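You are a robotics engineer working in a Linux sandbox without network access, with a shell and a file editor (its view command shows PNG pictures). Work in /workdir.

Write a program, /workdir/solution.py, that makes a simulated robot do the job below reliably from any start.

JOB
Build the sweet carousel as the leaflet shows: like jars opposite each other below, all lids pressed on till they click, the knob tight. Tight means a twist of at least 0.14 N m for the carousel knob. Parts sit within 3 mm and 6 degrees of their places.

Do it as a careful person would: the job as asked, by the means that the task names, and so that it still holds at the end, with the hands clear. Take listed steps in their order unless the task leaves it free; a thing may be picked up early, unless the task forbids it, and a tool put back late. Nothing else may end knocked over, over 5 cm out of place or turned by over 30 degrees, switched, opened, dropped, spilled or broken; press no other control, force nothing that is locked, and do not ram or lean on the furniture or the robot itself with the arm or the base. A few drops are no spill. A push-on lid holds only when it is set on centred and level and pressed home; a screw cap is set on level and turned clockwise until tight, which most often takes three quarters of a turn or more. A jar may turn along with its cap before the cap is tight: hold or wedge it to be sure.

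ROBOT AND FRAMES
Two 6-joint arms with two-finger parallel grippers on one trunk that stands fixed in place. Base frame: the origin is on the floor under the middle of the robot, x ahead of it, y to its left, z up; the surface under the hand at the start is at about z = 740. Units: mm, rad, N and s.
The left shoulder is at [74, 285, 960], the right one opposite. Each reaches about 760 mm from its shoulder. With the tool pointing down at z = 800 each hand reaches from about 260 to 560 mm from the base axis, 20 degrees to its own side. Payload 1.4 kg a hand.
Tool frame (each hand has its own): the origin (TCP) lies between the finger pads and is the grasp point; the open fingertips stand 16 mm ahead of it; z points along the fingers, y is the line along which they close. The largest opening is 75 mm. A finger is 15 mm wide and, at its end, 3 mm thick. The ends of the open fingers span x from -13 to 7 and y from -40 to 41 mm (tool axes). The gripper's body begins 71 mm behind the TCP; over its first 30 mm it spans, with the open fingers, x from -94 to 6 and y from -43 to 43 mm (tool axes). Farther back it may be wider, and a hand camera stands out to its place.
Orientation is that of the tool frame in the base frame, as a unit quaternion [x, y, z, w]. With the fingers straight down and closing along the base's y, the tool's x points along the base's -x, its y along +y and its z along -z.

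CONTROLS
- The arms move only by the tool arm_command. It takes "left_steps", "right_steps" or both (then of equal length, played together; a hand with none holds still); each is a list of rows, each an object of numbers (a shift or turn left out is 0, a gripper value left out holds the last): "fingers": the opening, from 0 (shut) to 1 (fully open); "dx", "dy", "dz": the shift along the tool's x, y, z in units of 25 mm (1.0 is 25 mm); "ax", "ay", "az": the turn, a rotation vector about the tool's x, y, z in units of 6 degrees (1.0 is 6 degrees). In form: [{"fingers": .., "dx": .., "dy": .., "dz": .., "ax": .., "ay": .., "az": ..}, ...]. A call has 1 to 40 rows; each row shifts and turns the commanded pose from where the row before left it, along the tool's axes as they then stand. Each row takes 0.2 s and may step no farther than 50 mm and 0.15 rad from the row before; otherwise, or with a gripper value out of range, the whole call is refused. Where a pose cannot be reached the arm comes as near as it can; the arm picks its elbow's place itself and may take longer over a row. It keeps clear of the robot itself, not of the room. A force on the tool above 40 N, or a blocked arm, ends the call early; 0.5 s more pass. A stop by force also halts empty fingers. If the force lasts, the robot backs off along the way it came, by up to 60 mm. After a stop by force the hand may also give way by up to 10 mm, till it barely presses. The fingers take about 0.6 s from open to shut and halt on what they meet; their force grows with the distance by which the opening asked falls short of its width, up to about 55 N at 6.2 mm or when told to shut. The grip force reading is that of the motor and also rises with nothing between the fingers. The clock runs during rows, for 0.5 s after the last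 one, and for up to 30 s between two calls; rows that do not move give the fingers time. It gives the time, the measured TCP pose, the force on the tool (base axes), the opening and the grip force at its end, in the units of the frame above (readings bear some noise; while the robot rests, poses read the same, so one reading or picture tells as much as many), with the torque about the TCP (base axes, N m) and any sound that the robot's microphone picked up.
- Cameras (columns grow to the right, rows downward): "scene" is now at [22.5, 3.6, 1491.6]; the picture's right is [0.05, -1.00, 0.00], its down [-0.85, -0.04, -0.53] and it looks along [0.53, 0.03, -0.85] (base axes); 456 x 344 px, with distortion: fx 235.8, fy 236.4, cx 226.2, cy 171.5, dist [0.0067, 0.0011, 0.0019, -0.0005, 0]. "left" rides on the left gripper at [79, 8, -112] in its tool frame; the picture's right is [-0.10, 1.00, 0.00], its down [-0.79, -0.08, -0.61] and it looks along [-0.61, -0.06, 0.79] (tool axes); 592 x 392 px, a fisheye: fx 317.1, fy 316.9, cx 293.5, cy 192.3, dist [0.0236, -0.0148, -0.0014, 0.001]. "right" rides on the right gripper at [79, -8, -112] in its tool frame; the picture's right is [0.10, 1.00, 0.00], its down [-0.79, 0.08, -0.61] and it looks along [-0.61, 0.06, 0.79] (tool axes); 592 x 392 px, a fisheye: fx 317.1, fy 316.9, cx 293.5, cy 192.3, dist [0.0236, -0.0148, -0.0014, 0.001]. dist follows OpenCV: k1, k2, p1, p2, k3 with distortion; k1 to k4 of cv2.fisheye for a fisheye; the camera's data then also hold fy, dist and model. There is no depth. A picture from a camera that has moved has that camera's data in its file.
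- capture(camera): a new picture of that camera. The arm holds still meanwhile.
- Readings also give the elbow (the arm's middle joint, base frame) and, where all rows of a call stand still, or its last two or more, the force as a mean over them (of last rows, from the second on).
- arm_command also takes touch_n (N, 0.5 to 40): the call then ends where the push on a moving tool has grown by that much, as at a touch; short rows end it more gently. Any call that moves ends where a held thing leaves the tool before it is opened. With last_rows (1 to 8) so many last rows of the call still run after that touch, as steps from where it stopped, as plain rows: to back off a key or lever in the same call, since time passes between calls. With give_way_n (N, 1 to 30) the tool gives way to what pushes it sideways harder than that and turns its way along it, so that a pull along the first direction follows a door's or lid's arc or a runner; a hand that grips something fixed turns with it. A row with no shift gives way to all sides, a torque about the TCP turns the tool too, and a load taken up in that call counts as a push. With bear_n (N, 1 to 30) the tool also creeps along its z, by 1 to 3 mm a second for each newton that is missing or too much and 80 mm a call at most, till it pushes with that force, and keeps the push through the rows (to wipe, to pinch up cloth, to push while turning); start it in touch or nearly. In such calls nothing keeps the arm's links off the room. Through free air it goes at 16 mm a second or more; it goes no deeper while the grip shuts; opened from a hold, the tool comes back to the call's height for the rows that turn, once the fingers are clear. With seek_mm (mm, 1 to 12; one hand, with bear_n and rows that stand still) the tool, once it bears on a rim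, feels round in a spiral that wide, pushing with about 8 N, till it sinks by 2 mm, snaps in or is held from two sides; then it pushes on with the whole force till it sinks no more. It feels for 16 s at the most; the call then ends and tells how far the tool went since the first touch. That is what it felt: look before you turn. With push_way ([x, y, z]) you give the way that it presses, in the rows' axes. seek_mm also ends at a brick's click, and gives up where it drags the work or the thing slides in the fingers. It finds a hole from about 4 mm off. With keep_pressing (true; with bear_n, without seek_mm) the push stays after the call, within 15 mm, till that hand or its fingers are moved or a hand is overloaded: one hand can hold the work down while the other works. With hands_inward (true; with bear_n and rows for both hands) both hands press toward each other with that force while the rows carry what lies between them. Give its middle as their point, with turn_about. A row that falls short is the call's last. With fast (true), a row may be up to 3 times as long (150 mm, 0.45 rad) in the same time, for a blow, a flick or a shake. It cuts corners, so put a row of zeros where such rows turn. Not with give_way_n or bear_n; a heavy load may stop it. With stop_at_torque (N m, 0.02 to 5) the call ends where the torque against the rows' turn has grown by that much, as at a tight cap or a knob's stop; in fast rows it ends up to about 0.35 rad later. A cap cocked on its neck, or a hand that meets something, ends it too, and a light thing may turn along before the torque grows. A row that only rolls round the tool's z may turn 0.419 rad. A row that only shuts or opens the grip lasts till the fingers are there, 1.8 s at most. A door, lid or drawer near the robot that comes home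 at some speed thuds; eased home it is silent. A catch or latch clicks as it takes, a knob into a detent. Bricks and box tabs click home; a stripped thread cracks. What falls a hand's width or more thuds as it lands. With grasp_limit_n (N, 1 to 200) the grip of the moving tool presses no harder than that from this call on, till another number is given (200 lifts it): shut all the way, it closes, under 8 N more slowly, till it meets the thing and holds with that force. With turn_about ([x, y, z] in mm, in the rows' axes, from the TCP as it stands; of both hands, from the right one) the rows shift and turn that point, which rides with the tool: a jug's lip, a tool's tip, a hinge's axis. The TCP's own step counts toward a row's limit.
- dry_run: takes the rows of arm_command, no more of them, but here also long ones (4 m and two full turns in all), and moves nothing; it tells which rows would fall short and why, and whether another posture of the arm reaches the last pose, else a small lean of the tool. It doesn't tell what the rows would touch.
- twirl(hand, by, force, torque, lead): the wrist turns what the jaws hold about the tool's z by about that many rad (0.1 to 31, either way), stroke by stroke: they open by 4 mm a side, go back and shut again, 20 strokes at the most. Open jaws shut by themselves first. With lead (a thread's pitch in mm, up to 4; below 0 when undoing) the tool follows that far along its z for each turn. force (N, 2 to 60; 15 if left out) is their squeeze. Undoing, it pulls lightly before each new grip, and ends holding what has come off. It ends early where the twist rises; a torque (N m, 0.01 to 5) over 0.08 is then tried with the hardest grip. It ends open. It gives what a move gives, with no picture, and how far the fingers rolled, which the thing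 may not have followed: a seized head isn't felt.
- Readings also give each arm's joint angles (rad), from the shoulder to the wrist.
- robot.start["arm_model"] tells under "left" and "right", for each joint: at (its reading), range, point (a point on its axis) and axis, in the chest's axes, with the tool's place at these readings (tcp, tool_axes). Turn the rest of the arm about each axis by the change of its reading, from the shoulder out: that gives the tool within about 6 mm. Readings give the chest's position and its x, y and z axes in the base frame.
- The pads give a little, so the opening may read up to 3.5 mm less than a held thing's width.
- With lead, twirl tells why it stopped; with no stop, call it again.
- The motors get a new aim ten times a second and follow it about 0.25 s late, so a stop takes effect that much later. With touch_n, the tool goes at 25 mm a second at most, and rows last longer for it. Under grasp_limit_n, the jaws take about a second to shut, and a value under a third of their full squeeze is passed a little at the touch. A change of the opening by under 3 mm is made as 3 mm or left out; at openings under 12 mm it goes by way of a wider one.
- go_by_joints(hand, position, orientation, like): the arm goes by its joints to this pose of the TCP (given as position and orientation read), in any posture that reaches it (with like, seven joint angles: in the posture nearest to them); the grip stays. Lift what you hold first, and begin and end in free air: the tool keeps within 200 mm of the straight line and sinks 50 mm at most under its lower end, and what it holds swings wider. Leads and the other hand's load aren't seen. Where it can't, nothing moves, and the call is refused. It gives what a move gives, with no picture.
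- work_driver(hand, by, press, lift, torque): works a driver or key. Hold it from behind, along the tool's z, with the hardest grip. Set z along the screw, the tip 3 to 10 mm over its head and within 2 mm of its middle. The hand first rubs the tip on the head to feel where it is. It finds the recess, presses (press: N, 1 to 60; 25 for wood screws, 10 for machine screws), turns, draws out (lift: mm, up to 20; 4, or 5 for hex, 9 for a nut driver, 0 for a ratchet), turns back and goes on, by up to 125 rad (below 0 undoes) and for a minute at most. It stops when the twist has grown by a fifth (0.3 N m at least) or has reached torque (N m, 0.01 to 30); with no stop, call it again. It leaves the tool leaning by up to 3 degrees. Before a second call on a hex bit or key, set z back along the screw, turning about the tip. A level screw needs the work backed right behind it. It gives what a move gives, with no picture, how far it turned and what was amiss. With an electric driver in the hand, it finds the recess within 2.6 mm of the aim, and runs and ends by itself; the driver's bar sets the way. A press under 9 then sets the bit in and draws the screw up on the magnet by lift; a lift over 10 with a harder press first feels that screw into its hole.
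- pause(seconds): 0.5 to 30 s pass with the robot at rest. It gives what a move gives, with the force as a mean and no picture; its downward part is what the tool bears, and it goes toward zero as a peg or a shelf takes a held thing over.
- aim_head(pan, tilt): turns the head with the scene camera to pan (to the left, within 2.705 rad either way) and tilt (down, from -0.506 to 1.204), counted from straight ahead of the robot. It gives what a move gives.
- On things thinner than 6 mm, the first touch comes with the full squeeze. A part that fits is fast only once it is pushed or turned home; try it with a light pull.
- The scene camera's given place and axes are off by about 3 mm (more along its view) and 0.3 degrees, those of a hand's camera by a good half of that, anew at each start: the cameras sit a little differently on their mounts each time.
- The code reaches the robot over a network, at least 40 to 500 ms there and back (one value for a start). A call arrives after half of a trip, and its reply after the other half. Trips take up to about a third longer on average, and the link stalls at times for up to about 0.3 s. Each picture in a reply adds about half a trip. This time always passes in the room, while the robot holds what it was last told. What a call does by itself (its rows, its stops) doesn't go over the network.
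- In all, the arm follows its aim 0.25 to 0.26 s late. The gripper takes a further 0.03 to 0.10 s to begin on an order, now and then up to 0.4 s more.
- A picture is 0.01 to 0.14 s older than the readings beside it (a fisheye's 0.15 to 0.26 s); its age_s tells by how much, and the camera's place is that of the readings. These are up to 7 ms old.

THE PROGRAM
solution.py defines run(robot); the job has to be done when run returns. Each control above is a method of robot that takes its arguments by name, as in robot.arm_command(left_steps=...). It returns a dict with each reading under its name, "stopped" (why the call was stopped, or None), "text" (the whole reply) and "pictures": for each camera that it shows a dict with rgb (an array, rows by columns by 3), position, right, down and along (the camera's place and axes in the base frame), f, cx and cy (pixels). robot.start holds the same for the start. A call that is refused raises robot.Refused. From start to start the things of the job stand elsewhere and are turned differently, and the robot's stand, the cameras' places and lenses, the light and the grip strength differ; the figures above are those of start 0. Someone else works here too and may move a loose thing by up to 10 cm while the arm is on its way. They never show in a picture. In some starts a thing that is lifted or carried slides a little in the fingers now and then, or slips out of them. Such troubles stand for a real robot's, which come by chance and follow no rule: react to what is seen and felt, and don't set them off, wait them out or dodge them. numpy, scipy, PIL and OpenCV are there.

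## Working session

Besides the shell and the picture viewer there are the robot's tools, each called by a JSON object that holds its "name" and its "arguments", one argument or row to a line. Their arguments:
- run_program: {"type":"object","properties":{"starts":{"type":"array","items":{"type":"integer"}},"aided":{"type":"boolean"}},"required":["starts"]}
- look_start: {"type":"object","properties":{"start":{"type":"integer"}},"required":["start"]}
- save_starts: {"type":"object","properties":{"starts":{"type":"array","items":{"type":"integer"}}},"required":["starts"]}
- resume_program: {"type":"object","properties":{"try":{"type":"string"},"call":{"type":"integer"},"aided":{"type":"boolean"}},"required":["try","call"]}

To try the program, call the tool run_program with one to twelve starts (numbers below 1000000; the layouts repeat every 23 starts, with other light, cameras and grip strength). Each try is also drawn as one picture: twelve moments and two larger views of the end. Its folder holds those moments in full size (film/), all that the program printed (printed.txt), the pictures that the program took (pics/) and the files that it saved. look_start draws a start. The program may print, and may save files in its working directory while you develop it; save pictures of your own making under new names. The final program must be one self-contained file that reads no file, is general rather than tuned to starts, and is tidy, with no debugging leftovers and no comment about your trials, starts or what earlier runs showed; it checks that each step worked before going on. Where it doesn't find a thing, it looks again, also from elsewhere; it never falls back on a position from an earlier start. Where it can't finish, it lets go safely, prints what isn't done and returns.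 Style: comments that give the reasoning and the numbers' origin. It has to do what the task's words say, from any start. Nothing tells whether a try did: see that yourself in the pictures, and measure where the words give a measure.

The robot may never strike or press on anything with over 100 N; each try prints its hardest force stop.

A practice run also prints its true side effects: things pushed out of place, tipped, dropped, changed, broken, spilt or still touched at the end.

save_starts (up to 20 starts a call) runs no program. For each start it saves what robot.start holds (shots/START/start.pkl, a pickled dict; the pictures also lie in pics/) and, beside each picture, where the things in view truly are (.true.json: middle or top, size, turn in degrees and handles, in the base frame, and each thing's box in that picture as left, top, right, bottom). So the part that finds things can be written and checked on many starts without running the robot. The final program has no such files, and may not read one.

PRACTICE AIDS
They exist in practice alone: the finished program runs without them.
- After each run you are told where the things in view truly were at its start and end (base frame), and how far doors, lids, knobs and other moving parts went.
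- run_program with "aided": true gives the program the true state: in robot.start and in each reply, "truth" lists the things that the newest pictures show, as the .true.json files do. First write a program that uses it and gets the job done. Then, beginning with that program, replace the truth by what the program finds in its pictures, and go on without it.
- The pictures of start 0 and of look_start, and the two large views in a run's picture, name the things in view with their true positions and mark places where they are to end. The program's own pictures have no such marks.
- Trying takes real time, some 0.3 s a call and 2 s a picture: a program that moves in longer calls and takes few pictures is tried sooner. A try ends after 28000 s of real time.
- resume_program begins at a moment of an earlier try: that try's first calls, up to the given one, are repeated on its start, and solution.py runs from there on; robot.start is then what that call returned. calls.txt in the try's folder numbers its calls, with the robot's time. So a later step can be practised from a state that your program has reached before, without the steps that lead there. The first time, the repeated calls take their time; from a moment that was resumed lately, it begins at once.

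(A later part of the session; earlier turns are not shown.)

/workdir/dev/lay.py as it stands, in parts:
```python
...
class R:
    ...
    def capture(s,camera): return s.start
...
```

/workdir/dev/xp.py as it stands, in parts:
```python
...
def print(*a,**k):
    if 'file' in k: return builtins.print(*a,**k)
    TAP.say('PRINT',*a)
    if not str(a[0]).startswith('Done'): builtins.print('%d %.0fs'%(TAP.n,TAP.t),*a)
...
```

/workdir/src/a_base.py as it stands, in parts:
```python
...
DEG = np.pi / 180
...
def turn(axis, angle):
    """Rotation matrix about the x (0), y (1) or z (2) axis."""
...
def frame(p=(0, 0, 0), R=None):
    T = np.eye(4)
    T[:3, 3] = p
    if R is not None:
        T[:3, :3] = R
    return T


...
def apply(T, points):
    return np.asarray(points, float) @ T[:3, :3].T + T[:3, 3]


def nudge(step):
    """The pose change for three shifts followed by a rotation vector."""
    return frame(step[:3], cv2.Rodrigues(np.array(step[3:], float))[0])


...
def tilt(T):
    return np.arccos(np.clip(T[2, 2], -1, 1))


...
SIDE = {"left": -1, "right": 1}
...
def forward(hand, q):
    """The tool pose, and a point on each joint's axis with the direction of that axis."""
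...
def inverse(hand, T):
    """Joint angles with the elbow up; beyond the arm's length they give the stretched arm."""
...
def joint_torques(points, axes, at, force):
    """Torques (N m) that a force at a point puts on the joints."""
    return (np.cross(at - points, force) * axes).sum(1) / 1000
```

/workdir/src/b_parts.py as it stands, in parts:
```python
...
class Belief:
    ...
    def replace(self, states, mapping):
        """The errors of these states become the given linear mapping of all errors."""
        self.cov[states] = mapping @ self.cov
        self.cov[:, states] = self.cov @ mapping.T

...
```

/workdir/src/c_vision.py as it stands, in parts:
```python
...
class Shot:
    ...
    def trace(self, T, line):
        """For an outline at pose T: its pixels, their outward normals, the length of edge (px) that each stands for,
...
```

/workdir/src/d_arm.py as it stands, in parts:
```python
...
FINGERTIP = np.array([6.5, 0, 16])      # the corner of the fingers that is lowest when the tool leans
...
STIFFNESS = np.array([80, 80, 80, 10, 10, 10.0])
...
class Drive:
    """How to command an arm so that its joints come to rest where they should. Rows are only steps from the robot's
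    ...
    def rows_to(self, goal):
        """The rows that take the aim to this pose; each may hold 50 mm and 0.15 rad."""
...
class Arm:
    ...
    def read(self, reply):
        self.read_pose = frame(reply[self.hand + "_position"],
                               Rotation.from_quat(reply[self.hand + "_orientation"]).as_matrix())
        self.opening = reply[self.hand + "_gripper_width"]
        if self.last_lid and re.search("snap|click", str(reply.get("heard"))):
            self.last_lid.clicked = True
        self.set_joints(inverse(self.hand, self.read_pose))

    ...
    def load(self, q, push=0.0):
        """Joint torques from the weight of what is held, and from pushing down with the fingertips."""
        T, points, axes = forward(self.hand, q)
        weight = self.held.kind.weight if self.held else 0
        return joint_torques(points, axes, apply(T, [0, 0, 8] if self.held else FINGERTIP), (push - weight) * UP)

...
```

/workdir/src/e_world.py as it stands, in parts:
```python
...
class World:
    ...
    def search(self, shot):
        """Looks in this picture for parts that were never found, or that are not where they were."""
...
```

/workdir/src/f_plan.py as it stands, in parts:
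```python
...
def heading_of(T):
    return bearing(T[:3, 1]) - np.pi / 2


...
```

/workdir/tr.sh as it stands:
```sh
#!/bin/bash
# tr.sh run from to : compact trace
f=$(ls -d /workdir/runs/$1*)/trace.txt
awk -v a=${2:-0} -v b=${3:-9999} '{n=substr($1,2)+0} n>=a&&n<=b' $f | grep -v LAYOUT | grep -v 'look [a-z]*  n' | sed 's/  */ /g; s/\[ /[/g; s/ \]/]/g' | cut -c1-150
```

```bash
cd /workdir; ./tr.sh 030_start3 150 230 | grep -v "look\|inspect\|reach" | cut -c1-110 | head -70
```

```text
[160 366s] wiggle [-2.2 -0.7 -3.3]
[160 366s] in [-4.4 -0.6 2.3]
[160 366s] lower [-0.7 0.2 2.5] hd 0 q3 2.04
[163 369s] fitted wl1 [0.7 1. -0.7] tilt 0.4 share 0.97 err[0.1 5.3 -0.6] t0
[163 369s] press left 25 wl1[462 144 848]
[165 372s] fitted wl1 [0.2 0.4 -0.6] tilt 0.1 share 0.98 err[-0.7 5.9 -0.4] t0
[167 376s] push 6 [-2.6 0.3 -3.7] [-0.4 -0.3 5.9]
[168 378s] push 18 [-3.1 -0.7 -3.1] [-4.3 1.9 18.8]
[169 380s] push 23 [-5.3 -0.2 -5.4] [-3.5 1.8 18.8]
[170 382s] push 27 [-6.1 0.4 -7.2] [-4.5 2.5 21.8]
[171 384s] push 0 [-0.1 -2.1 1.] [-1.2 0.9 0.4]
[173 385s] spin lt0 2
[173 385s] fitted wl1 [0.1 -0.1 -0.7] tilt 0.1 share 0.95 err[-1. 6.1 -0.4] t0
[173 385s] PRINT Trying again, as the white lid did not click at 27 N.
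[173 385s] press left 25 wl1[461 142 848]
[175 388s] fitted wl1 [0.1 0. -1.] tilt 0.3 share 0.97 err[-0.8 6.2 -0.7] t0
[177 392s] push 6 [-4.6 2.5 -4.9] [-1.7 2.5 5.7]
[178 394s] push 18 [-2.8 -0.4 -3.3] [-1.6 1.5 18.8]
[179 395s] push 23 [-3.8 0.3 -4.5] [-1.7 1.2 19.1]
[180 397s] push 27 [-6.8 0.8 -6.8] [-2.3 2.6 21.2]
[181 399s] push 0 [2.4 0.1 2.1] [-0.2 1.2 -0.9]
[183 401s] spin lt0 1
[183 401s] fitted wl1 [0.1 -0.1 -0.3] tilt 0.9 share 0.98 err[-0.5 6.6 0.] t0
[183 401s] PRINT Trying again, as the white lid did not click at 27 N.
[183 401s] bring right wl1[461 142 848] 38 seat[468 53 848]
[196 433s] in [0.4 0.3 -0.2]
[196 433s] lower [0. 0.1 -0.2] hd -0 q3 1.59
[199 436s] fitted wl1 [1.1 -0.1 -1.] tilt 0.4 share 0.99 err[-0.2 7. -0.6] t0
[199 436s] bring left wl2[376 132 740] 38 seat[461 141 847]
[216 474s] in [0.6 -0.3 -0.3]
[216 474s] lower [0.1 -0.1 -0.4] hd -0 q3 2.06
[219 477s] fitted wl2 [0.7 0.9 -0.7] tilt 0.2 share 0.96 err[-0.1 6.3 -0.4] t0
[219 477s] press left 25 wl2[461 141 848]
[221 481s] fitted wl2 [0.3 0.2 -0.6] tilt 0.4 share 0.98 err[-0.8 6.7 -0.3] t0
[223 485s] push 6 [-4.8 2.3 -4.7] [-0.5 0.5 4.3]
[224 487s] push 18 [-3.4 0.1 -3.7] [-0.2 0.7 18.8]
[225 489s] push 23 [-4.7 0.1 -4.5] [-1. 1.8 19.2]
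[226 491s] push 27 [-7.6 0.9 -6.9] [-2. 1.5 21.4]
[227 492s] push 0 [2. -1.8 3.5] [2.8 0. 0.4]
[229 494s] spin lt0 1
[229 494s] fitted wl2 [0.2 -0.1 -0.5] tilt 0.3 share 0.98 err[-0.3 6.2 -0.3] t0
[229 494s] PRINT Trying again, as the white lid did not click at 27 N.
[229 494s] press left 25 wl2[460 140 848]
```

```bash
cd /workdir; cat > /tmp/p1.py <<'E'
import pickle,glob,sys,re
exec(''.join(open(f).read() for f in sorted(glob.glob('/workdir/src/*.py'))))
np.set_printoptions(suppress=True,precision=1,linewidth=200)
rows=[]
for run in sorted(glob.glob('/workdir/runs/030_start*')):
    L=pickle.load(open(run+'/log.pkl','rb')); tr=open(run+'/trace.txt').read()
    push={int(a):int(b) for a,b in re.findall(r'\[(\d+) \d+s\]\s+push (\d+)',tr)}
    aim={h:frame(L[0][2][h+'_position'],Rotation.from_quat(L[0][2][h+'_orientation']).as_matrix()) for h in SIDE}
    for i,(n,k,r) in enumerate(L):
        if n!='arm_command': continue
        h='left' if 'left_steps' in k else 'right'
        for row in k[h+'_steps']: aim[h]=aim[h]@nudge(np.r_[[row.get(c,0)*25 for c in('dx','dy','dz')],[row.get(c,0)*6*DEG for c in('ax','ay','az')]])
        T=frame(r[h+'_position'],Rotation.from_quat(r[h+'_orientation']).as_matrix())
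        if r['stopped']: aim[h]=T
        if push.get(i,0)>6:
            q=inverse(h,T); _,p,a=forward(h,q); F=np.array(r[h+'_force']); M=np.array(r[h+'_moment'])
            tau=joint_torques(p,a,T[:3,3],F)+a@M
            rows.append((run.split('start')[1],i,h,push[i],F,tau,inverse(h,aim[h])-q,'snap' in str(r.get('heard')),T,aim[h],r['text']))
pickle.dump(rows,open('/tmp/push.pkl','wb'))
for s,i,h,p,F,tau,dq,snap,T,A,t in rows:
    if s in('3','10') : print(s,i,h[0],p,'F%.1f'%F[2],'tau',tau[1:4],'dq',dq[1:4]*1000,'K',-tau[1:4]/dq[1:4],'lean %.0f z%.0f'%(180-tilt(T)/DEG,T[2,3]),'lead %.0f'%np.linalg.norm(A[:3,3]-T[:3,3]),'SNAP'*snap,'OOR'*('out of reach' in t))
E
python /tmp/p1.py | sed 's/  */ /g; s/\[ /[/g; s/ \]/]/g' | awk 'NR<=3 || NR>12'
```

```text
10 168 r 18 F19.7 tau [-9.7 -5.7 -1.1] dq [103.7 67.7 79.8] K [93.4 83.8 13.7] lean 21 z870 lead 82 SNAP 
10 210 l 18 F18.5 tau [-7.3 -5.1 -0.8] dq [100. 68.6 83.6] K [72.7 74.5 9.9] lean 23 z870 lead 79 SNAP 
10 229 l 18 F19.3 tau [-8.3 -5.4 -1.2] dq [97. 75.9 81.3] K [85.1 71.8 15.1] lean 23 z872 lead 80 
10 527 r 18 F15.5 tau [-7.3 -4.7 -0.8] dq [93.4 55.7 94.7] K [78.2 84.2 8.8] lean 22 z966 lead 70 
10 528 r 23 F18.3 tau [-8.6 -5.1 -0.4] dq [122. 57.8 119.1] K [70.6 88. 3.7] lean 22 z964 lead 84 SNAP 
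10 585 r 18 F18.0 tau [-8.4 -5.6 -1.1] dq [93.5 59.6 88.3] K [89.9 93.1 12.6] lean 22 z966 lead 70 
10 603 r 18 F15.1 tau [-7.1 -4.4 -0.6] dq [92.2 52.3 94.9] K [76.7 83.6 6.1] lean 22 z965 lead 68 
10 604 r 23 F20.1 tau [-9.4 -6. -1.] dq [114.7 59.5 117.3] K [82. 100.7 8.4] lean 21 z964 lead 81 SNAP 
3 168 l 18 F18.8 tau [-8.4 -5.1 -1.1] dq [98.3 68.6 109.1] K [85.3 74.8 10.] lean 25 z875 lead 85 
3 169 l 23 F18.8 tau [-8.5 -5.4 -1.4] dq [106.4 65.3 144.9] K [79.9 83.4 9.4] lean 24 z873 lead 92 
3 170 l 27 F21.8 tau [-9.9 -6.2 -1.5] dq [116.1 76.3 163.7] K [85. 80.8 9.1] lean 24 z872 lead 103 
3 178 l 18 F18.8 tau [-8.3 -5.7 -1.4] dq [97.4 63.2 110.8] K [85.1 89.7 12.7] lean 24 z874 lead 82 
3 179 l 23 F19.1 tau [-8.5 -5.8 -1.5] dq [101.6 64.6 140.4] K [83.5 90.4 10.8] lean 24 z873 lead 89 
3 180 l 27 F21.2 tau [-9.3 -6.1 -1.4] dq [119.8 73.1 162.2] K [77.5 83.8 8.7] lean 23 z871 lead 102 
3 224 l 18 F18.8 tau [-8. -5.8 -1.4] dq [97.3 60.7 115.6] K [82.6 95.8 12.3] lean 24 z874 lead 82 
3 225 l 23 F19.2 tau [-8.3 -5.7 -1.3] dq [106.2 65.4 138.2] K [77.9 87.4 9.6] lean 24 z873 lead 90 
3 226 l 27 F21.4 tau [-9.1 -6.1 -1.3] dq [117.5 73.6 161.5] K [77.2 82.5 7.8] lean 23 z871 lead 101 
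3 234 l 18 F20.4 tau [-8.3 -6.1 -1.3] dq [95.9 57.3 122.6] K [86.3 107. 10.5] lean 25 z872 lead 81 SNAP 
3 286 l 18 F17.5 tau [-7.1 -4.8 -0.8] dq [95.4 57.2 117.7] K [74.7 83.2 6.7] lean 24 z873 lead 80 SNAP 
3 305 l 18 F17.5 tau [-7. -4.9 -0.8] dq [92.7 57.5 117.6] K [75.8 85.1 7.1] lean 24 z873 lead 79 SNAP 
3 324 l 18 F18.7 tau [-8.3 -5.2 -1.1] dq [94. 64.7 111.1] K [87.8 80.2 10.] lean 24 z874 lead 81 
3 325 l 23 F19.0 tau [-7.9 -5.4 -1.] dq [100. 68.8 142.7] K [79.4 78. 7.3] lean 24 z873 lead 91 
3 326 l 27 F20.5 tau [-9.1 -5.7 -1.3] dq [114.7 79.8 160.] K [79.7 71.9 8.1] lean 24 z872 lead 103 
```

```bash
cd /workdir; python - <<'E' | sed 's/  */ /g; s/\[ /[/g; s/ \]/]/g'
import pickle,numpy as np
np.set_printoptions(suppress=True,precision=1)
R=pickle.load(open('/tmp/push.pkl','rb'))
cur=None
for s,i,h,p,F,tau,dq,snap,T,A,t in R:
    if cur is None or cur[0]!=s or i!=cur[1]+1: print('\n' if cur is None or cur[0]!=s else ' |',s+':' if cur is None or cur[0]!=s else '',i,h[0],end=' ')
    print('%.0f%s'%(F[2],'*'*snap),end=' '); cur=(s,i)
E
./tr.sh 030_start10 220 262 | grep -v "look\|inspect\|reach" | cut -c1-130 | head -30
```

```text
 0: 172 r 18 18 18 | 200 l 19* | 235 l 19 19 | 244 l 18 20 | 271 r 18* | 493 r 13 | 545 r 15 | 563 r 15 18* 
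 10: 168 r 20* | 210 l 18* | 229 l 19 20 22 22 | 240 l 18 20 22 22 | 264 l 16* | 295 r 19* | 527 r 16 18* | 585 r 18 | 603 r 15 20* 
 11: 197 l 17* | 268 l 19 | 284 l 18* | 300 l 17* | 794 l 16* | 875 l 16 18* | 892 l 17* 
 12: 209 l 18* | 261 l 19 19 22 | 300 l 18* | 319 l 20* | 560 l 14 18* | 594 l 13 19* | 632 l 16 20* 
 13: 175 l 18 20 22 23 | 235 l 18 21 21 22 | 246 l 18 21 21 23 | 282 l 18* | 301 l 18* | 594 l 16* | 632 l 16 20* | 670 l 17* 
 14: 225 r 17* | 254 l 18 21 22 | 291 l 17* | 315 r 20 
 15: 203 l 16* | 266 l 17* | 304 l 18* | 323 l 19* | 605 l 13* | 621 l 14 17* | 646 l 16 18* 
 2: 207 r 18* | 237 l 18 19 22 22 | 274 l 18* | 301 r 19* | 542 l 16* | 583 l 16 18* | 617 l 16* 
 3: 168 l 19 19 22 | 178 l 19 19 21 | 224 l 19 19 21 | 234 l 20* | 286 l 18* | 305 l 18* | 324 l 19 19 20 
 8: 200 r 18 | 226 l 17 19 20 | 270 l 19* | 302 l 16* | 537 l 16* | 553 l 16 21* | 587 l 17* 
 9: 168 l 19* | 207 l 18 20 20 | 246 l 18 20 22 | 286 l 19 19 22 | 537 l 15 20* | 572 l 14* | 588 l 16* [220 491s] push 0 [-2.6 -3.1 0.4] [-1.6 -4. 1.4]
[220 491s] spin lt0 195
[223 494s] spin lt0 1
[223 494s] fitted lj0 [-0.3 0.6 0.1] tilt 0.1 share 1.00 err[-2.3 0.5 0.9] t0
[223 494s] press left 25 wl1[422 95 848]
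[226 510s] fitted wl1 [-0.1 -0.1 -0.5] tilt 0.3 share 0.91 err[-1.6 0.8 -0.] t0
[228 515s] push 6 [-2.8 2. -4.4] [0.4 0.4 5.]
[229 517s] push 18 [-1.8 1.7 -3.1] [-2.6 2.2 19.3]
[230 519s] push 23 [-2.8 2. -4.] [-3.4 3.3 19.6]
[231 520s] push 28 [-4.8 3.8 -7.2] [-2.6 0.2 22.4]
[232 522s] push 29 [-5.7 4.7 -9.1] [-1.9 0.7 22.4]
[233 524s] push 0 [1.6 -2.3 2.5] [0.7 0.1 -2.1]
[235 526s] spin lt0 -0
[235 526s] fitted wl1 [-0. -0.4 -0.6] tilt 0.3 share 0.92 err[-0.9 1.2 -0.2] t0
[235 526s] PRINT Trying again, as the white lid did not click at 29 N.
[235 526s] press left 25 wl1[423 95 848]
[237 528s] fitted wl1 [0. -0.4 -1.] tilt 0.3 share 0.90 err[-0.8 1.1 -0.5] t0
[239 533s] push 6 [-4.1 2.3 -5.] [-0.4 1.5 4.7]
[240 535s] push 18 [-2.3 2. -3.2] [-3.4 1.4 18.]
[241 537s] push 23 [-2.7 3. -3.7] [-4.8 2.9 20.5]
[242 538s] push 28 [-5.1 4.2 -7.2] [-2.4 1.8 21.8]
[243 540s] push 30 [-5.8 5.2 -10.] [-3.6 2.1 22.5]
[244 542s] push 0 [2.2 -2.5 3.6] [3.3 -0.4 -0.9]
[246 544s] spin lt0 0
[246 544s] fitted wl1 [-0. -0.3 -0.5] tilt 0.6 share 0.89 err[-1.2 1.7 -0.] t0
[246 544s] PRINT Trying again, as the white lid did not click at 30 N.
[246 544s] bring left wl1[423 94 848] 38 seat[423 94 848]
[256 560s] in [0.5 0.1 -0.7]
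[256 560s] lower [0.1 -0. -0.7] hd -0 q3 2.11
[259 563s] fitted wl1 [1.3 -0.2 -0.9] tilt 0.7 share 0.92 err[-1.1 1.5 -0.4] t0
```

```bash
cd /workdir; cat > solution.py <<'E'
import pickle, numpy as np
def run(robot):
    L=pickle.load(open('/workdir/runs/030_start10/log.pkl','rb'))
    def show(tag):
        r=robot.capture(camera='left')
        print(tag,[(t['name'][:9],t['centre'],t['tilt']) for t in r['truth'] if ('lid' in t['name'] or 'jar' in t['name']) and np.hypot(t['centre'][0]-425,t['centre'][1]-94)<15 or 'large car' in t['name']])
    show(227)
    for i in range(228,235):
        n,k,_=L[i]; r=getattr(robot,n)(**k); show((i,r['left_force'],r.get('heard')))
E
```

```text
(no output)
```

{"name": "resume_program", "arguments": {
  "try": "030_start10",
  "call": 227,
  "aided": true
}}

```text
start 10: the program ran to its end; ended at 528 s after 15 calls; force stops 0; side effects: none; picture: runs/031_start10/film.png
truly, at the start (base frame, mm): carousel foot middle [470.0, 50.0, 850.0], turned -90.0 degrees; nylon washer middle [315.0, 95.0, 744.0], turned 76.0 degrees; large carousel tier middle [422.0, 396.0, 755.0], turned -73.0 degrees; lemon drop jar middle [555.0, -83.0, 774.0], turned -97.0 degrees; grape drop jar middle [424.0, -413.0, 774.0], turned -140.0 degrees; lemon drop jar middle [493.0, -260.0, 774.0], turned 6.0 degrees; grape drop jar middle [455.0, -76.0, 774.0], turned -101.0 degrees; small carousel tier middle [325.0, 218.0, 770.0], turned -90.0 degrees; mint drop jar middle [431.0, -168.0, 768.0], turned 91.0 degrees; mint drop jar middle [672.0, 60.0, 768.0], turned 70.0 degrees; mint drop jar middle [563.0, -388.0, 768.0], turned -35.0 degrees; spindle sleeve middle [301.0, -12.0, 777.0], turned -123.0 degrees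; large jar lid middle [222.0, 29.0, 747.0], turned 54.0 degrees; large jar lid middle [252.0, -234.0, 747.0], turned -116.0 degrees; large jar lid middle [376.0, -324.0, 747.0], turned -178.0 degrees; large jar lid middle [282.0, -120.0, 747.0], turned -10.0 degrees
truly, at the end (base frame, mm): carousel foot middle [470.0, 50.0, 850.0], turned -90.0 degrees; large carousel tier middle [471.0, 50.0, 798.0], turned -178.0 degrees; lemon drop jar middle [517.0, 6.0, 820.0], turned 61.0 degrees; grape drop jar middle [427.0, 4.0, 820.0], turned -124.0 degrees; lemon drop jar middle [425.0, 93.0, 820.0], turned 11.0 degrees; grape drop jar middle [513.0, 96.0, 820.0], turned 65.0 degrees; small carousel tier middle [325.0, 218.0, 770.0], turned -90.0 degrees; mint drop jar middle [431.0, -168.0, 768.0], turned 91.0 degrees; mint drop jar middle [672.0, 60.0, 768.0], turned 70.0 degrees; mint drop jar middle [563.0, -388.0, 768.0], turned -35.0 degrees; spindle sleeve middle [301.0, -12.0, 777.0], turned -123.0 degrees; large jar lid middle [517.0, 6.0, 854.0], turned -13.0 degrees; large jar lid middle [252.0, -234.0, 747.0], turned -116.0 degrees; large jar lid middle [513.0, 96.0, 853.0], turned 64.0 degrees; large jar lid middle [425.0, 93.0, 855.0], turned -85.0 degrees; small jar lid middle [367.0, -106.0, 747.0], turned 32.0 degrees
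227 [('large car', [470.0, 50.0, 798.0], 0), ('lemon dro', [425.0, 94.0, 820.0], 0), ('large jar', [425.0, 94.0, 855.0], 0)]
(228, [-0.1, 0.4, 5.4], None) [('large car', [470.0, 50.0, 798.0], 2), ('lemon dro', [424.0, 94.0, 818.0], 2), ('large jar', [423.0, 95.0, 852.0], 3)]
(229, [-3.1, 2.0, 17.1], None) [('large car', [470.0, 50.0, 799.0], 4), ('lemon dro', [424.0, 94.0, 817.0], 4), ('large jar', [422.0, 95.0, 851.0], 4)]
(230, [-5.1, 3.2, 19.4], None) [('large car', [470.0, 50.0, 799.0], 4), ('lemon dro', [424.0, 94.0, 817.0], 4), ('large jar', [422.0, 95.0, 851.0], 4)]
(231, [-2.9, 0.4, 21.2], None) [('large car', [470.0, 50.0, 799.0], 4), ('lemon dro', [424.0, 94.0, 817.0], 4), ('large jar', [422.0, 95.0, 851.0], 4)]
(232, [-2.4, 0.4, 22.7], None) [('large car', [470.0, 50.0, 799.0], 4), ('lemon dro', [424.0, 94.0, 817.0], 4), ('large jar', [422.0, 95.0, 851.0], 4)]
(233, [-2.2, 2.2, -1.0], 'snap') [('large car', [471.0, 50.0, 798.0], 0), ('lemon dro', [425.0, 93.0, 820.0], 0), ('large jar', [425.0, 93.0, 855.0], 0)]
(234, [2.0, -1.3, -0.2], None) [('large car', [471.0, 50.0, 798.0], 0), ('lemon dro', [425.0, 93.0, 820.0], 0), ('large jar', [425.0, 93.0, 855.0], 0)]
```

```bash
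cd /workdir; python - <<'E' | sed 's/  */ /g; s/\[ /[/g; s/ \]/]/g'
import pickle,numpy as np,cv2,glob
np.set_printoptions(suppress=True,precision=1)
R=pickle.load(open('/tmp/push.pkl','rb'))
for snap_ in (True,False):
    o=[]
    for s,i,h,p,F,tau,dq,snap,T,A,t in R:
        if p==18 and T[2,3]<900 and snap==snap_:
            hd=np.arctan2(T[1,1],T[0,1])-np.pi/2; o.append('%.0f/%.0f/%.0f'%(F[0]*np.cos(hd)+F[1]*np.sin(hd),-F[0]*np.sin(hd)+F[1]*np.cos(hd),F[2]))
    print(snap_,' '.join(o))
f=sorted(glob.glob('runs/031_start10/pics/*left.png')); print(f)
ims=[cv2.resize(cv2.imread(x)[::-1,::-1][110:290,200:400],None,fx=2.2,fy=2.2,interpolation=cv2.INTER_CUBIC) for x in f[-8:]]
cv2.imwrite('v/a.png',np.vstack([np.hstack(ims[:4]),np.hstack(ims[4:8])]))
E
```

```text
True 2/-0/19 -2/-0/18 -4/0/20 -1/1/18 -1/-0/16 -2/1/19 1/1/17 -0/-0/18 1/-1/17 -1/-0/18 -1/-0/18 -1/0/20 -1/-0/18 0/-1/18 -0/0/17 -2/0/17 -1/0/16 -3/-0/17 1/-1/18 2/-0/19 -1/1/18 -1/1/18 -0/0/19 0/0/20 -2/1/18 -1/1/18 -0/0/19 -0/0/16 -0/-0/19
False -3/0/18 -2/1/19 -2/-1/18 -3/1/19 -4/-0/18 -1/-1/19 -4/1/19 -3/0/18 -3/0/18 -3/1/18 -4/1/18 -1/1/20 -4/0/18 -5/0/19 -2/1/19 -0/1/19 -4/-1/19 1/0/18 -3/1/17 -5/1/18 -3/1/18 -2/0/19
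['runs/031_start10/pics/267_left.png', 'runs/031_start10/pics/269_left.png', 'runs/031_start10/pics/271_left.png', 'runs/031_start10/pics/273_left.png', 'runs/031_start10/pics/276_left.png', 'runs/031_start10/pics/278_left.png', 'runs/031_start10/pics/280_left.png', 'runs/031_start10/pics/282_left.png']
```

View /workdir/v/a.png

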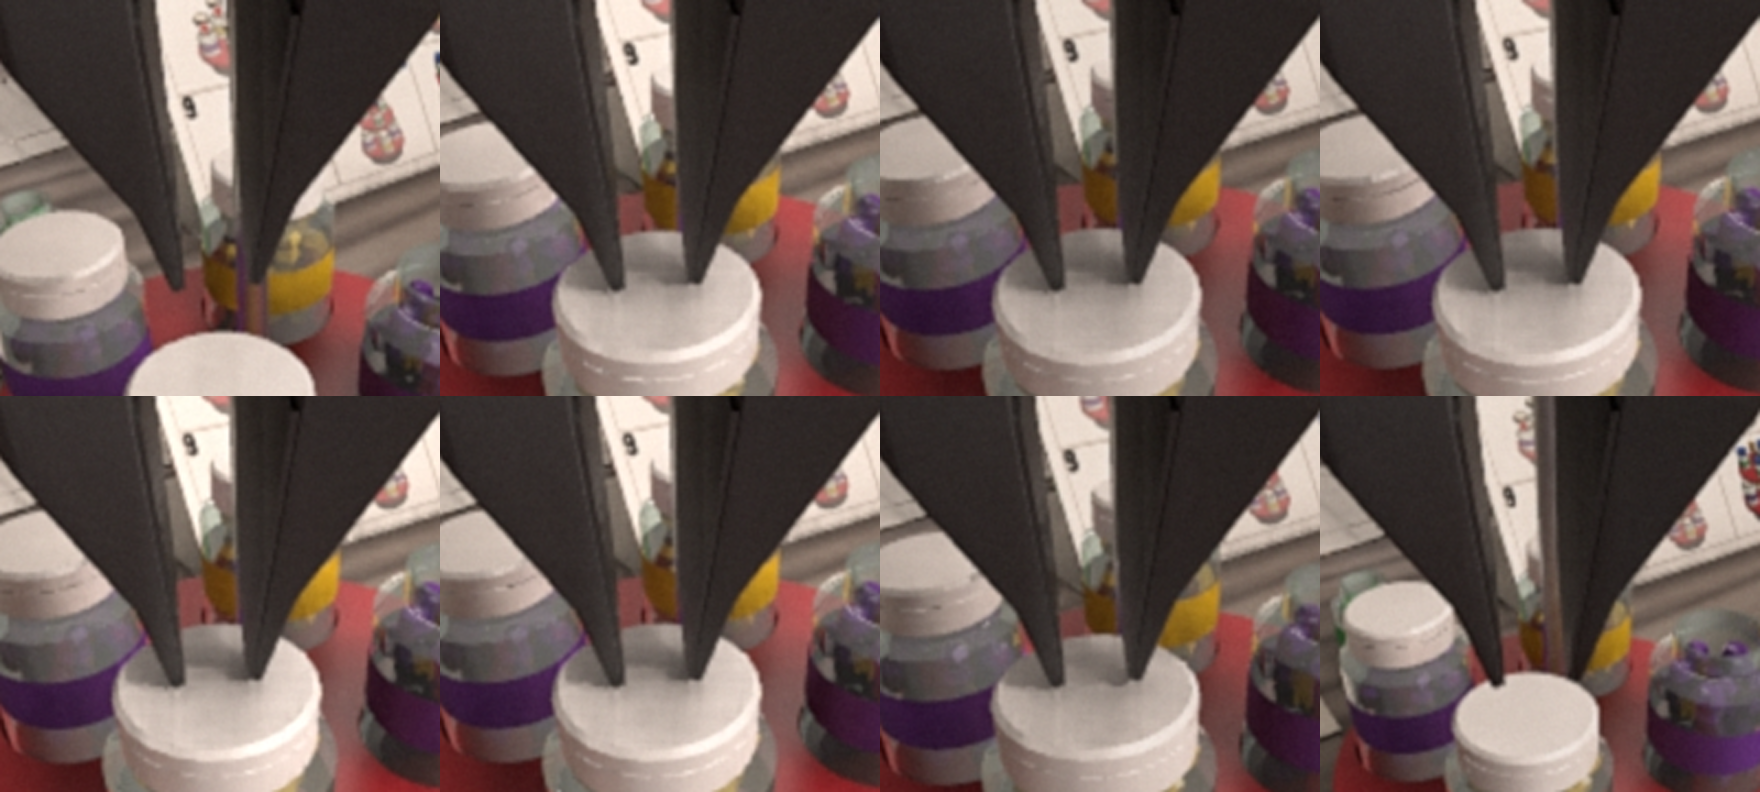

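```bash
cd /workdir; python - <<'E'
import re,glob,collections
C=collections.Counter(); odd=[]
for run in sorted(glob.glob('runs/0[23]*_start*/trace.txt')):
    if not re.search('02[2-68]|030',run): continue
    L=open(run).read().split('\n')
    for i,l in enumerate(L):
        if 'heard: snap' in l:
            n=int(l[1:].split()[0]); same=[x for x in L[i+1:i+3] if x.startswith('[%d '%n) and 'push' in x]
            prev=[x for x in L[max(0,i-6):i] if re.search('push|lower|in \[|wiggle|inspect',x)]
            key='push '+same[0].split('push')[1].split()[0] if same else 'after '+' '.join(prev[-1].split()[2:4] if 'push' in prev[-1] else prev[-1].split()[2:3])+' +%d'%(n-int(prev[-1][1:].split()[0]))
            C[key]+=1
            if not same: odd.append((run[5:16],n))
print(C); print(odd)
E
```

```text
Counter({'push 18': 69, 'push 23': 18, 'after lower +1': 8, 'push 0': 8, 'after push 0 +1': 4, 'push 22': 1, 'push 6': 1, 'push 21': 1})
[('026_start1/', 192), ('028_start3/', 176), ('028_start4/', 639), ('030_start0/', 176), ('030_start0/', 486), ('030_start0/', 538), ('030_start10', 578), ('030_start11', 261), ('030_start14', 308), ('030_start8/', 193), ('030_start8/', 230), ('030_start9/', 290)]<stdin>:9: SyntaxWarning: invalid escape sequence '\['
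```

```bash
cd /workdir; cat > dev/t13.py <<'E'
import pickle
def run(robot):
    L=pickle.load(open('/workdir/runs/%s/log.pkl'%RUN,'rb')); h='left'
    aim=frame(L[0][2][h+'_position'],Rotation.from_quat(L[0][2][h+'_orientation']).as_matrix())
    for n,k,r in L[:CALL+1]:
        if n=='arm_command':
            for row in k.get(h+'_steps',[]): aim=aim@nudge(np.r_[[row.get(c,0)*25 for c in('dx','dy','dz')],[row.get(c,0)*6*DEG for c in('ax','ay','az')]])
    d=Drive(h,aim); qc=inverse(h,aim); T=frame(r[h+'_position'],Rotation.from_quat(r[h+'_orientation']).as_matrix()); _,p,a=forward(h,inverse(h,T)); hd=heading_of(T)
    for f in SEQ:
        F=turn(2,hd)@np.array(f,float)
        r=robot.arm_command(left_steps=d.rows_to(forward(h,qc-joint_torques(p,a,apply(T,FINGERTIP),F)/STIFFNESS)[0])+[{},{}])
        print(f,(np.array(r['left_force'])@turn(2,hd)).round(1),r.get('heard'),r['stopped'])
        if r.get('heard'): break
RUN,CALL='030_start10',229
SEQ=[(0,0,0),(2,0,0),(4,0,0),(6,0,0),(8,0,0),(4,3,0),(4,-3,0),(4,0,3),(4,0,6),(-3,0,3),(4,0,-6),(4,0,-10),(2,0,-14),(4,0,0)]
E
cat src/[a-g]*.py dev/t13.py > solution.py
```

```text
(no output)
```

{"name": "resume_program", "arguments": {
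  "try": "030_start10",
  "call": 229
}}

```text
start 10: the program ran to its end; ended at 522 s after 4 calls; force stops 0; side effects: sc low lid3 is still touched; picture: runs/032_start10/film.png
truly, at the start (base frame, mm): carousel foot middle [470.0, 50.0, 850.0], turned -90.0 degrees; nylon washer middle [315.0, 95.0, 744.0], turned 76.0 degrees; large carousel tier middle [422.0, 396.0, 755.0], turned -73.0 degrees; lemon drop jar middle [555.0, -83.0, 774.0], turned -97.0 degrees; grape drop jar middle [424.0, -413.0, 774.0], turned -140.0 degrees; lemon drop jar middle [493.0, -260.0, 774.0], turned 6.0 degrees; grape drop jar middle [455.0, -76.0, 774.0], turned -101.0 degrees; small carousel tier middle [325.0, 218.0, 770.0], turned -90.0 degrees; mint drop jar middle [431.0, -168.0, 768.0], turned 91.0 degrees; mint drop jar middle [672.0, 60.0, 768.0], turned 70.0 degrees; mint drop jar middle [563.0, -388.0, 768.0], turned -35.0 degrees; spindle sleeve middle [301.0, -12.0, 777.0], turned -123.0 degrees; large jar lid middle [222.0, 29.0, 747.0], turned 54.0 degrees; large jar lid middle [252.0, -234.0, 747.0], turned -116.0 degrees; large jar lid middle [376.0, -324.0, 747.0], turned -178.0 degrees; large jar lid middle [282.0, -120.0, 747.0], turned -10.0 degrees
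truly, at the end (base frame, mm): carousel foot middle [470.0, 50.0, 850.0], turned -90.0 degrees; large carousel tier middle [470.0, 50.0, 799.0], turned -177.0 degrees; lemon drop jar middle [516.0, 8.0, 825.0], turned 62.0 degrees; grape drop jar middle [426.0, 4.0, 820.0], turned -123.0 degrees; lemon drop jar middle [420.0, 95.0, 818.0], turned 12.0 degrees; grape drop jar middle [511.0, 98.0, 822.0], turned 66.0 degrees; small carousel tier middle [325.0, 218.0, 770.0], turned -90.0 degrees; mint drop jar middle [431.0, -168.0, 768.0], turned 91.0 degrees; mint drop jar middle [672.0, 60.0, 768.0], turned 70.0 degrees; mint drop jar middle [563.0, -388.0, 768.0], turned -35.0 degrees; spindle sleeve middle [301.0, -12.0, 777.0], turned -123.0 degrees; large jar lid middle [514.0, 9.0, 858.0], turned -12.0 degrees; large jar lid middle [252.0, -234.0, 747.0], turned -116.0 degrees; large jar lid middle [509.0, 99.0, 855.0], turned 65.0 degrees; large jar lid middle [416.0, 97.0, 851.0], turned -85.0 degrees; small jar lid middle [367.0, -106.0, 747.0], turned 32.0 degrees
(0, 0, 0) [-2.5  0.3 17.8] None None
(2, 0, 0) [-1.3  0.5 17.1] None None
(4, 0, 0) [ 1.7  0.  17. ] None None
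(6, 0, 0) [ 4.  -0.5 19.4] snap None
```

```bash
cd /workdir; python - <<'E'
s=open('dev/t13.py').read()
s=s.replace("F=turn(2,hd)@np.array(f,float)","F=turn(2,hd)@np.array(f[:3],float)")
s=s.replace("/STIFFNESS)[0])+[{},{}])","/STIFFNESS)[0])+[{'fingers':f[3]/75} if len(f)>3 else {},{}])")
s=s[:s.index('SEQ=')]+"SEQ=[(0,0,0,20),(0,0,0,14),(0,0,0,24),(0,0,0,14),(0,0,3),(0,0,6),(0,0,8),(0,0,8,20),(1,3,3),(1,-3,3),(1,0,-6),(1,0,-10),(1,0,-13),(1,0,0),(1,0,-15),(1,0,0),(3,0,-12),(3,0,-15),(2,0,0)]\n"
open('dev/t13.py','w').write(s)
E
cat src/[a-g]*.py dev/t13.py > solution.py
```

```text
(no output)
```

{"name": "resume_program", "arguments": {
  "try": "030_start10",
  "call": 229
}}

```text
start 10: the program ran to its end; ended at 528 s after 8 calls; force stops 0; side effects: sc low lid3 is still touched; sc foot is still touched; picture: runs/033_start10/film.png
truly, at the start (base frame, mm): carousel foot middle [470.0, 50.0, 850.0], turned -90.0 degrees; nylon washer middle [315.0, 95.0, 744.0], turned 76.0 degrees; large carousel tier middle [422.0, 396.0, 755.0], turned -73.0 degrees; lemon drop jar middle [555.0, -83.0, 774.0], turned -97.0 degrees; grape drop jar middle [424.0, -413.0, 774.0], turned -140.0 degrees; lemon drop jar middle [493.0, -260.0, 774.0], turned 6.0 degrees; grape drop jar middle [455.0, -76.0, 774.0], turned -101.0 degrees; small carousel tier middle [325.0, 218.0, 770.0], turned -90.0 degrees; mint drop jar middle [431.0, -168.0, 768.0], turned 91.0 degrees; mint drop jar middle [672.0, 60.0, 768.0], turned 70.0 degrees; mint drop jar middle [563.0, -388.0, 768.0], turned -35.0 degrees; spindle sleeve middle [301.0, -12.0, 777.0], turned -123.0 degrees; large jar lid middle [222.0, 29.0, 747.0], turned 54.0 degrees; large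 jar lid middle [252.0, -234.0, 747.0], turned -116.0 degrees; large jar lid middle [376.0, -324.0, 747.0], turned -178.0 degrees; large jar lid middle [282.0, -120.0, 747.0], turned -10.0 degrees
truly, at the end (base frame, mm): carousel foot middle [470.0, 50.0, 850.0], turned -90.0 degrees; large carousel tier middle [470.0, 50.0, 799.0], turned -178.0 degrees; lemon drop jar middle [515.0, 6.0, 825.0], turned 61.0 degrees; grape drop jar middle [425.0, 5.0, 821.0], turned -125.0 degrees; lemon drop jar middle [424.0, 95.0, 817.0], turned 10.0 degrees; grape drop jar middle [512.0, 97.0, 821.0], turned 65.0 degrees; small carousel tier middle [325.0, 218.0, 770.0], turned -90.0 degrees; mint drop jar middle [431.0, -168.0, 768.0], turned 91.0 degrees; mint drop jar middle [672.0, 60.0, 768.0], turned 70.0 degrees; mint drop jar middle [563.0, -388.0, 768.0], turned -35.0 degrees; spindle sleeve middle [301.0, -12.0, 777.0], turned -123.0 degrees; large jar lid middle [514.0, 8.0, 858.0], turned -13.0 degrees; large jar lid middle [252.0, -234.0, 747.0], turned -116.0 degrees; large jar lid middle [511.0, 98.0, 854.0], turned 64.0 degrees; large jar lid middle [422.0, 96.0, 851.0], turned -86.0 degrees; small jar lid middle [367.0, -106.0, 747.0], turned 32.0 degrees
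(0, 0, 0, 20) [-4.3  1.1 18.6] None None
(0, 0, 0, 14) [-2.7 -0.6 17.2] None None
(0, 0, 0, 24) [-3.9  0.9 17.6] None None
(0, 0, 0, 14) [-5.4  0.7 17.4] None None
(0, 0, 3) [-2.6  1.  20.7] None None
(0, 0, 6) [-3.5  0.3 23.5] None None
(0, 0, 8) [-2.9  1.5 23.1] None None
(0, 0, 8, 20) [-5.9  1.  23.2] snap None
```

```bash
cd /workdir && ls && wc -l src/*.py && cat build.sh && cat src/a_base.py
```

```text
__pycache__
build.sh
crop2.py
crops.py
dev
lay.py
mont.py
pics
runs
shots
solution.py
src
start0
stats.py
tr.sh
up.py
v
   168 src/a_base.py
   239 src/b_parts.py
   205 src/c_vision.py
   264 src/d_arm.py
   267 src/e_world.py
   198 src/f_plan.py
   334 src/g_hands.py
   401 src/h_job.py
  2076 total
#!/bin/bash
# build.sh [tail]: joins the modules; with a tail, the development harness is added
cd /workdir; cat src/*.py > solution.py
if [ -n "$1" ]; then cat dev/tap.py dev/xp.py dev/$1.py >> solution.py; fi
python -m py_compile solution.py && wc -l solution.py
"""Builds the sweet carousel in the order of its leaflet.

The arms' readings are several millimetres and degrees off, while the holes leave well under a millimetre of play.
So one Kalman filter holds the errors of both arms and all cameras together with the pose of every part, and each
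picture refines it through the parts' edges. Every step is planned from that filter and checked in a new picture.
Units are mm, rad and N; a pose is a 4x4 matrix in the base frame.
"""
import itertools
import re
from collections import namedtuple
from contextlib import contextmanager, suppress

import cv2
import numpy as np
from scipy.spatial import ConvexHull
from scipy.spatial.transform import Rotation

TABLE = 740.0
UP = np.array([0.0, 0.0, 1.0])
DEG = np.pi / 180


class Trouble(Exception):
    """A step did not work; the text says what was seen or felt."""


# ---------------------------------------------------------------- geometry

def turn(axis, angle):
    """Rotation matrix about the x (0), y (1) or z (2) axis."""
    c, s = np.cos(angle), np.sin(angle)
    i, j = (axis + 1) % 3, (axis + 2) % 3
    R = np.eye(3)
    R[i, i], R[i, j], R[j, i], R[j, j] = c, -s, s, c
    return R


def frame(p=(0, 0, 0), R=None):
    T = np.eye(4)
    T[:3, 3] = p
    if R is not None:
        T[:3, :3] = R
    return T


def invert(T):
    return frame(-T[:3, 3] @ T[:3, :3], T[:3, :3].T)


def apply(T, points):
    return np.asarray(points, float) @ T[:3, :3].T + T[:3, 3]


def nudge(step):
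    """The pose change for three shifts followed by a rotation vector."""
    return frame(step[:3], cv2.Rodrigues(np.array(step[3:], float))[0])


def rotvec(R):
    return Rotation.from_matrix(R).as_rotvec()


def adjoint(T):
    """Takes a small motion in the axes of T to the same motion about the base origin."""
    A = np.zeros((6, 6))
    A[:3, :3] = A[3:, 3:] = T[:3, :3]
    A[:3, 3:] = np.cross(T[:3, 3], T[:3, :3].T).T
    return A


def shifted(T, by):
    return frame(T[:3, 3] + by, T[:3, :3])


def level(T):
    """T turned by the least angle that stands its z axis upright."""
    axis = np.cross(T[:3, 2], UP)
    return frame(T[:3, 3], nudge(np.r_[0, 0, 0, unit(axis) * tilt(T)])[:3, :3] @ T[:3, :3])


def tilt(T):
    return np.arccos(np.clip(T[2, 2], -1, 1))


def unit(v):
    return v / (np.linalg.norm(v, axis=-1, keepdims=True) + 1e-12)


def ray(angle):
    """Level unit vectors at these bearings."""
    return np.stack([np.cos(angle), np.sin(angle), np.zeros_like(angle, dtype=float)], -1)


def bearing(v):
    return np.arctan2(v[..., 1], v[..., 0])


def apart(a, b):
    return np.hypot(a[..., 0] - b[..., 0], a[..., 1] - b[..., 1])


def wrap(angle, period=2 * np.pi):
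    return (angle + period / 2) % period - period / 2


def cheapest(options):
    """Of tuples that begin with a cost, the one with the least."""
    return min(options, key=lambda option: option[0])


def attitude(heading, lean):
    """Tool axes with the fingers closing level, tipped from straight down by lean toward the bearing heading."""
    return turn(2, heading) @ turn(1, np.pi - lean)


# ---------------------------------------------------------------- kinematics
# The link lengths and joint ranges are those of robot.start["arm_model"]; the left arm mirrors the right one.

SIDE = {"left": -1, "right": 1}
UPPER_ARM, FOREARM, ELBOW_OFFSET, WRIST = 263.9, 244.7, 60.0, 71.8
FLANGE_TO_TCP = np.array([43.9, 0.0, 168.5])
Q_LOW = np.array([-2.58, -1.535, 0.035, -1.535, 0.035, -2.059])
Q_HIGH = np.array([3.02, 2.059, 3.054, 1.535, 3.106, 2.059])
# The front left top corner of the plate that carries the arms, measured in pictures and with dry runs.
PLATE = np.array([155.0, 445.0, 850.0])


def shoulder(hand):
    return np.array([60.0, -300.0 * SIDE[hand], 960.0])


def forward(hand, q):
    """The tool pose, and a point on each joint's axis with the direction of that axis."""
    m = SIDE[hand]
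    R1 = turn(2, m * q[0])
    R2, R3, R4 = (R1 @ turn(1, a) for a in np.cumsum(q[1:4]))
    R5 = R4 @ turn(0, m * (q[4] - np.pi / 2))
    R6 = R5 @ turn(2, m * q[5])
    points = np.cumsum([shoulder(hand), 20.2 * R1[:, 0], UPPER_ARM * R2[:, 2],
                        R3 @ [-ELBOW_OFFSET, 0, FOREARM], WRIST * R4[:, 2], np.zeros(3)], 0)
    axes = np.array([m * UP, R1[:, 1], R1[:, 1], R1[:, 1], m * R4[:, 0], m * R5[:, 2]])
    return frame(points[5] + R6 @ FLANGE_TO_TCP, R6), points, axes


def inverse(hand, T):
    """Joint angles with the elbow up; beyond the arm's length they give the stretched arm."""
    m = SIDE[hand]
    w = apply(T, -FLANGE_TO_TCP) - shoulder(hand)
    A = turn(2, -bearing(w)) @ T[:3, :3]
    pitch = np.arctan2(A[0, 2], A[2, 2]) % (2 * np.pi)
    r = np.hypot(w[0], w[1]) - 20.2 - WRIST * np.sin(pitch)
    z = w[2] - WRIST * np.cos(pitch)
    a, b = UPPER_ARM, np.hypot(ELBOW_OFFSET, FOREARM)
    bend = np.arccos(np.clip((r * r + z * z - a * a - b * b) / (2 * a * b), -1, 1))
    q2 = np.arctan2(r, z) - np.arctan2(b * np.sin(bend), a + b * np.cos(bend))
    q3 = bend + np.arctan2(ELBOW_OFFSET, FOREARM)
    return np.array([m * bearing(w), q2, q3, pitch - q2 - q3,
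                     np.pi / 2 - m * np.arcsin(np.clip(A[1, 2], -1, 1)), m * np.arctan2(A[1, 0], A[1, 1])])


def joint_motions(points, axes):
    """How each joint moves the tool, as a motion about the base origin."""
    return np.vstack([np.cross(points, axes).T, axes.T])


def joint_torques(points, axes, at, force):
    """Torques (N m) that a force at a point puts on the joints."""
    return (np.cross(at - points, force) * axes).sum(1) / 1000
```

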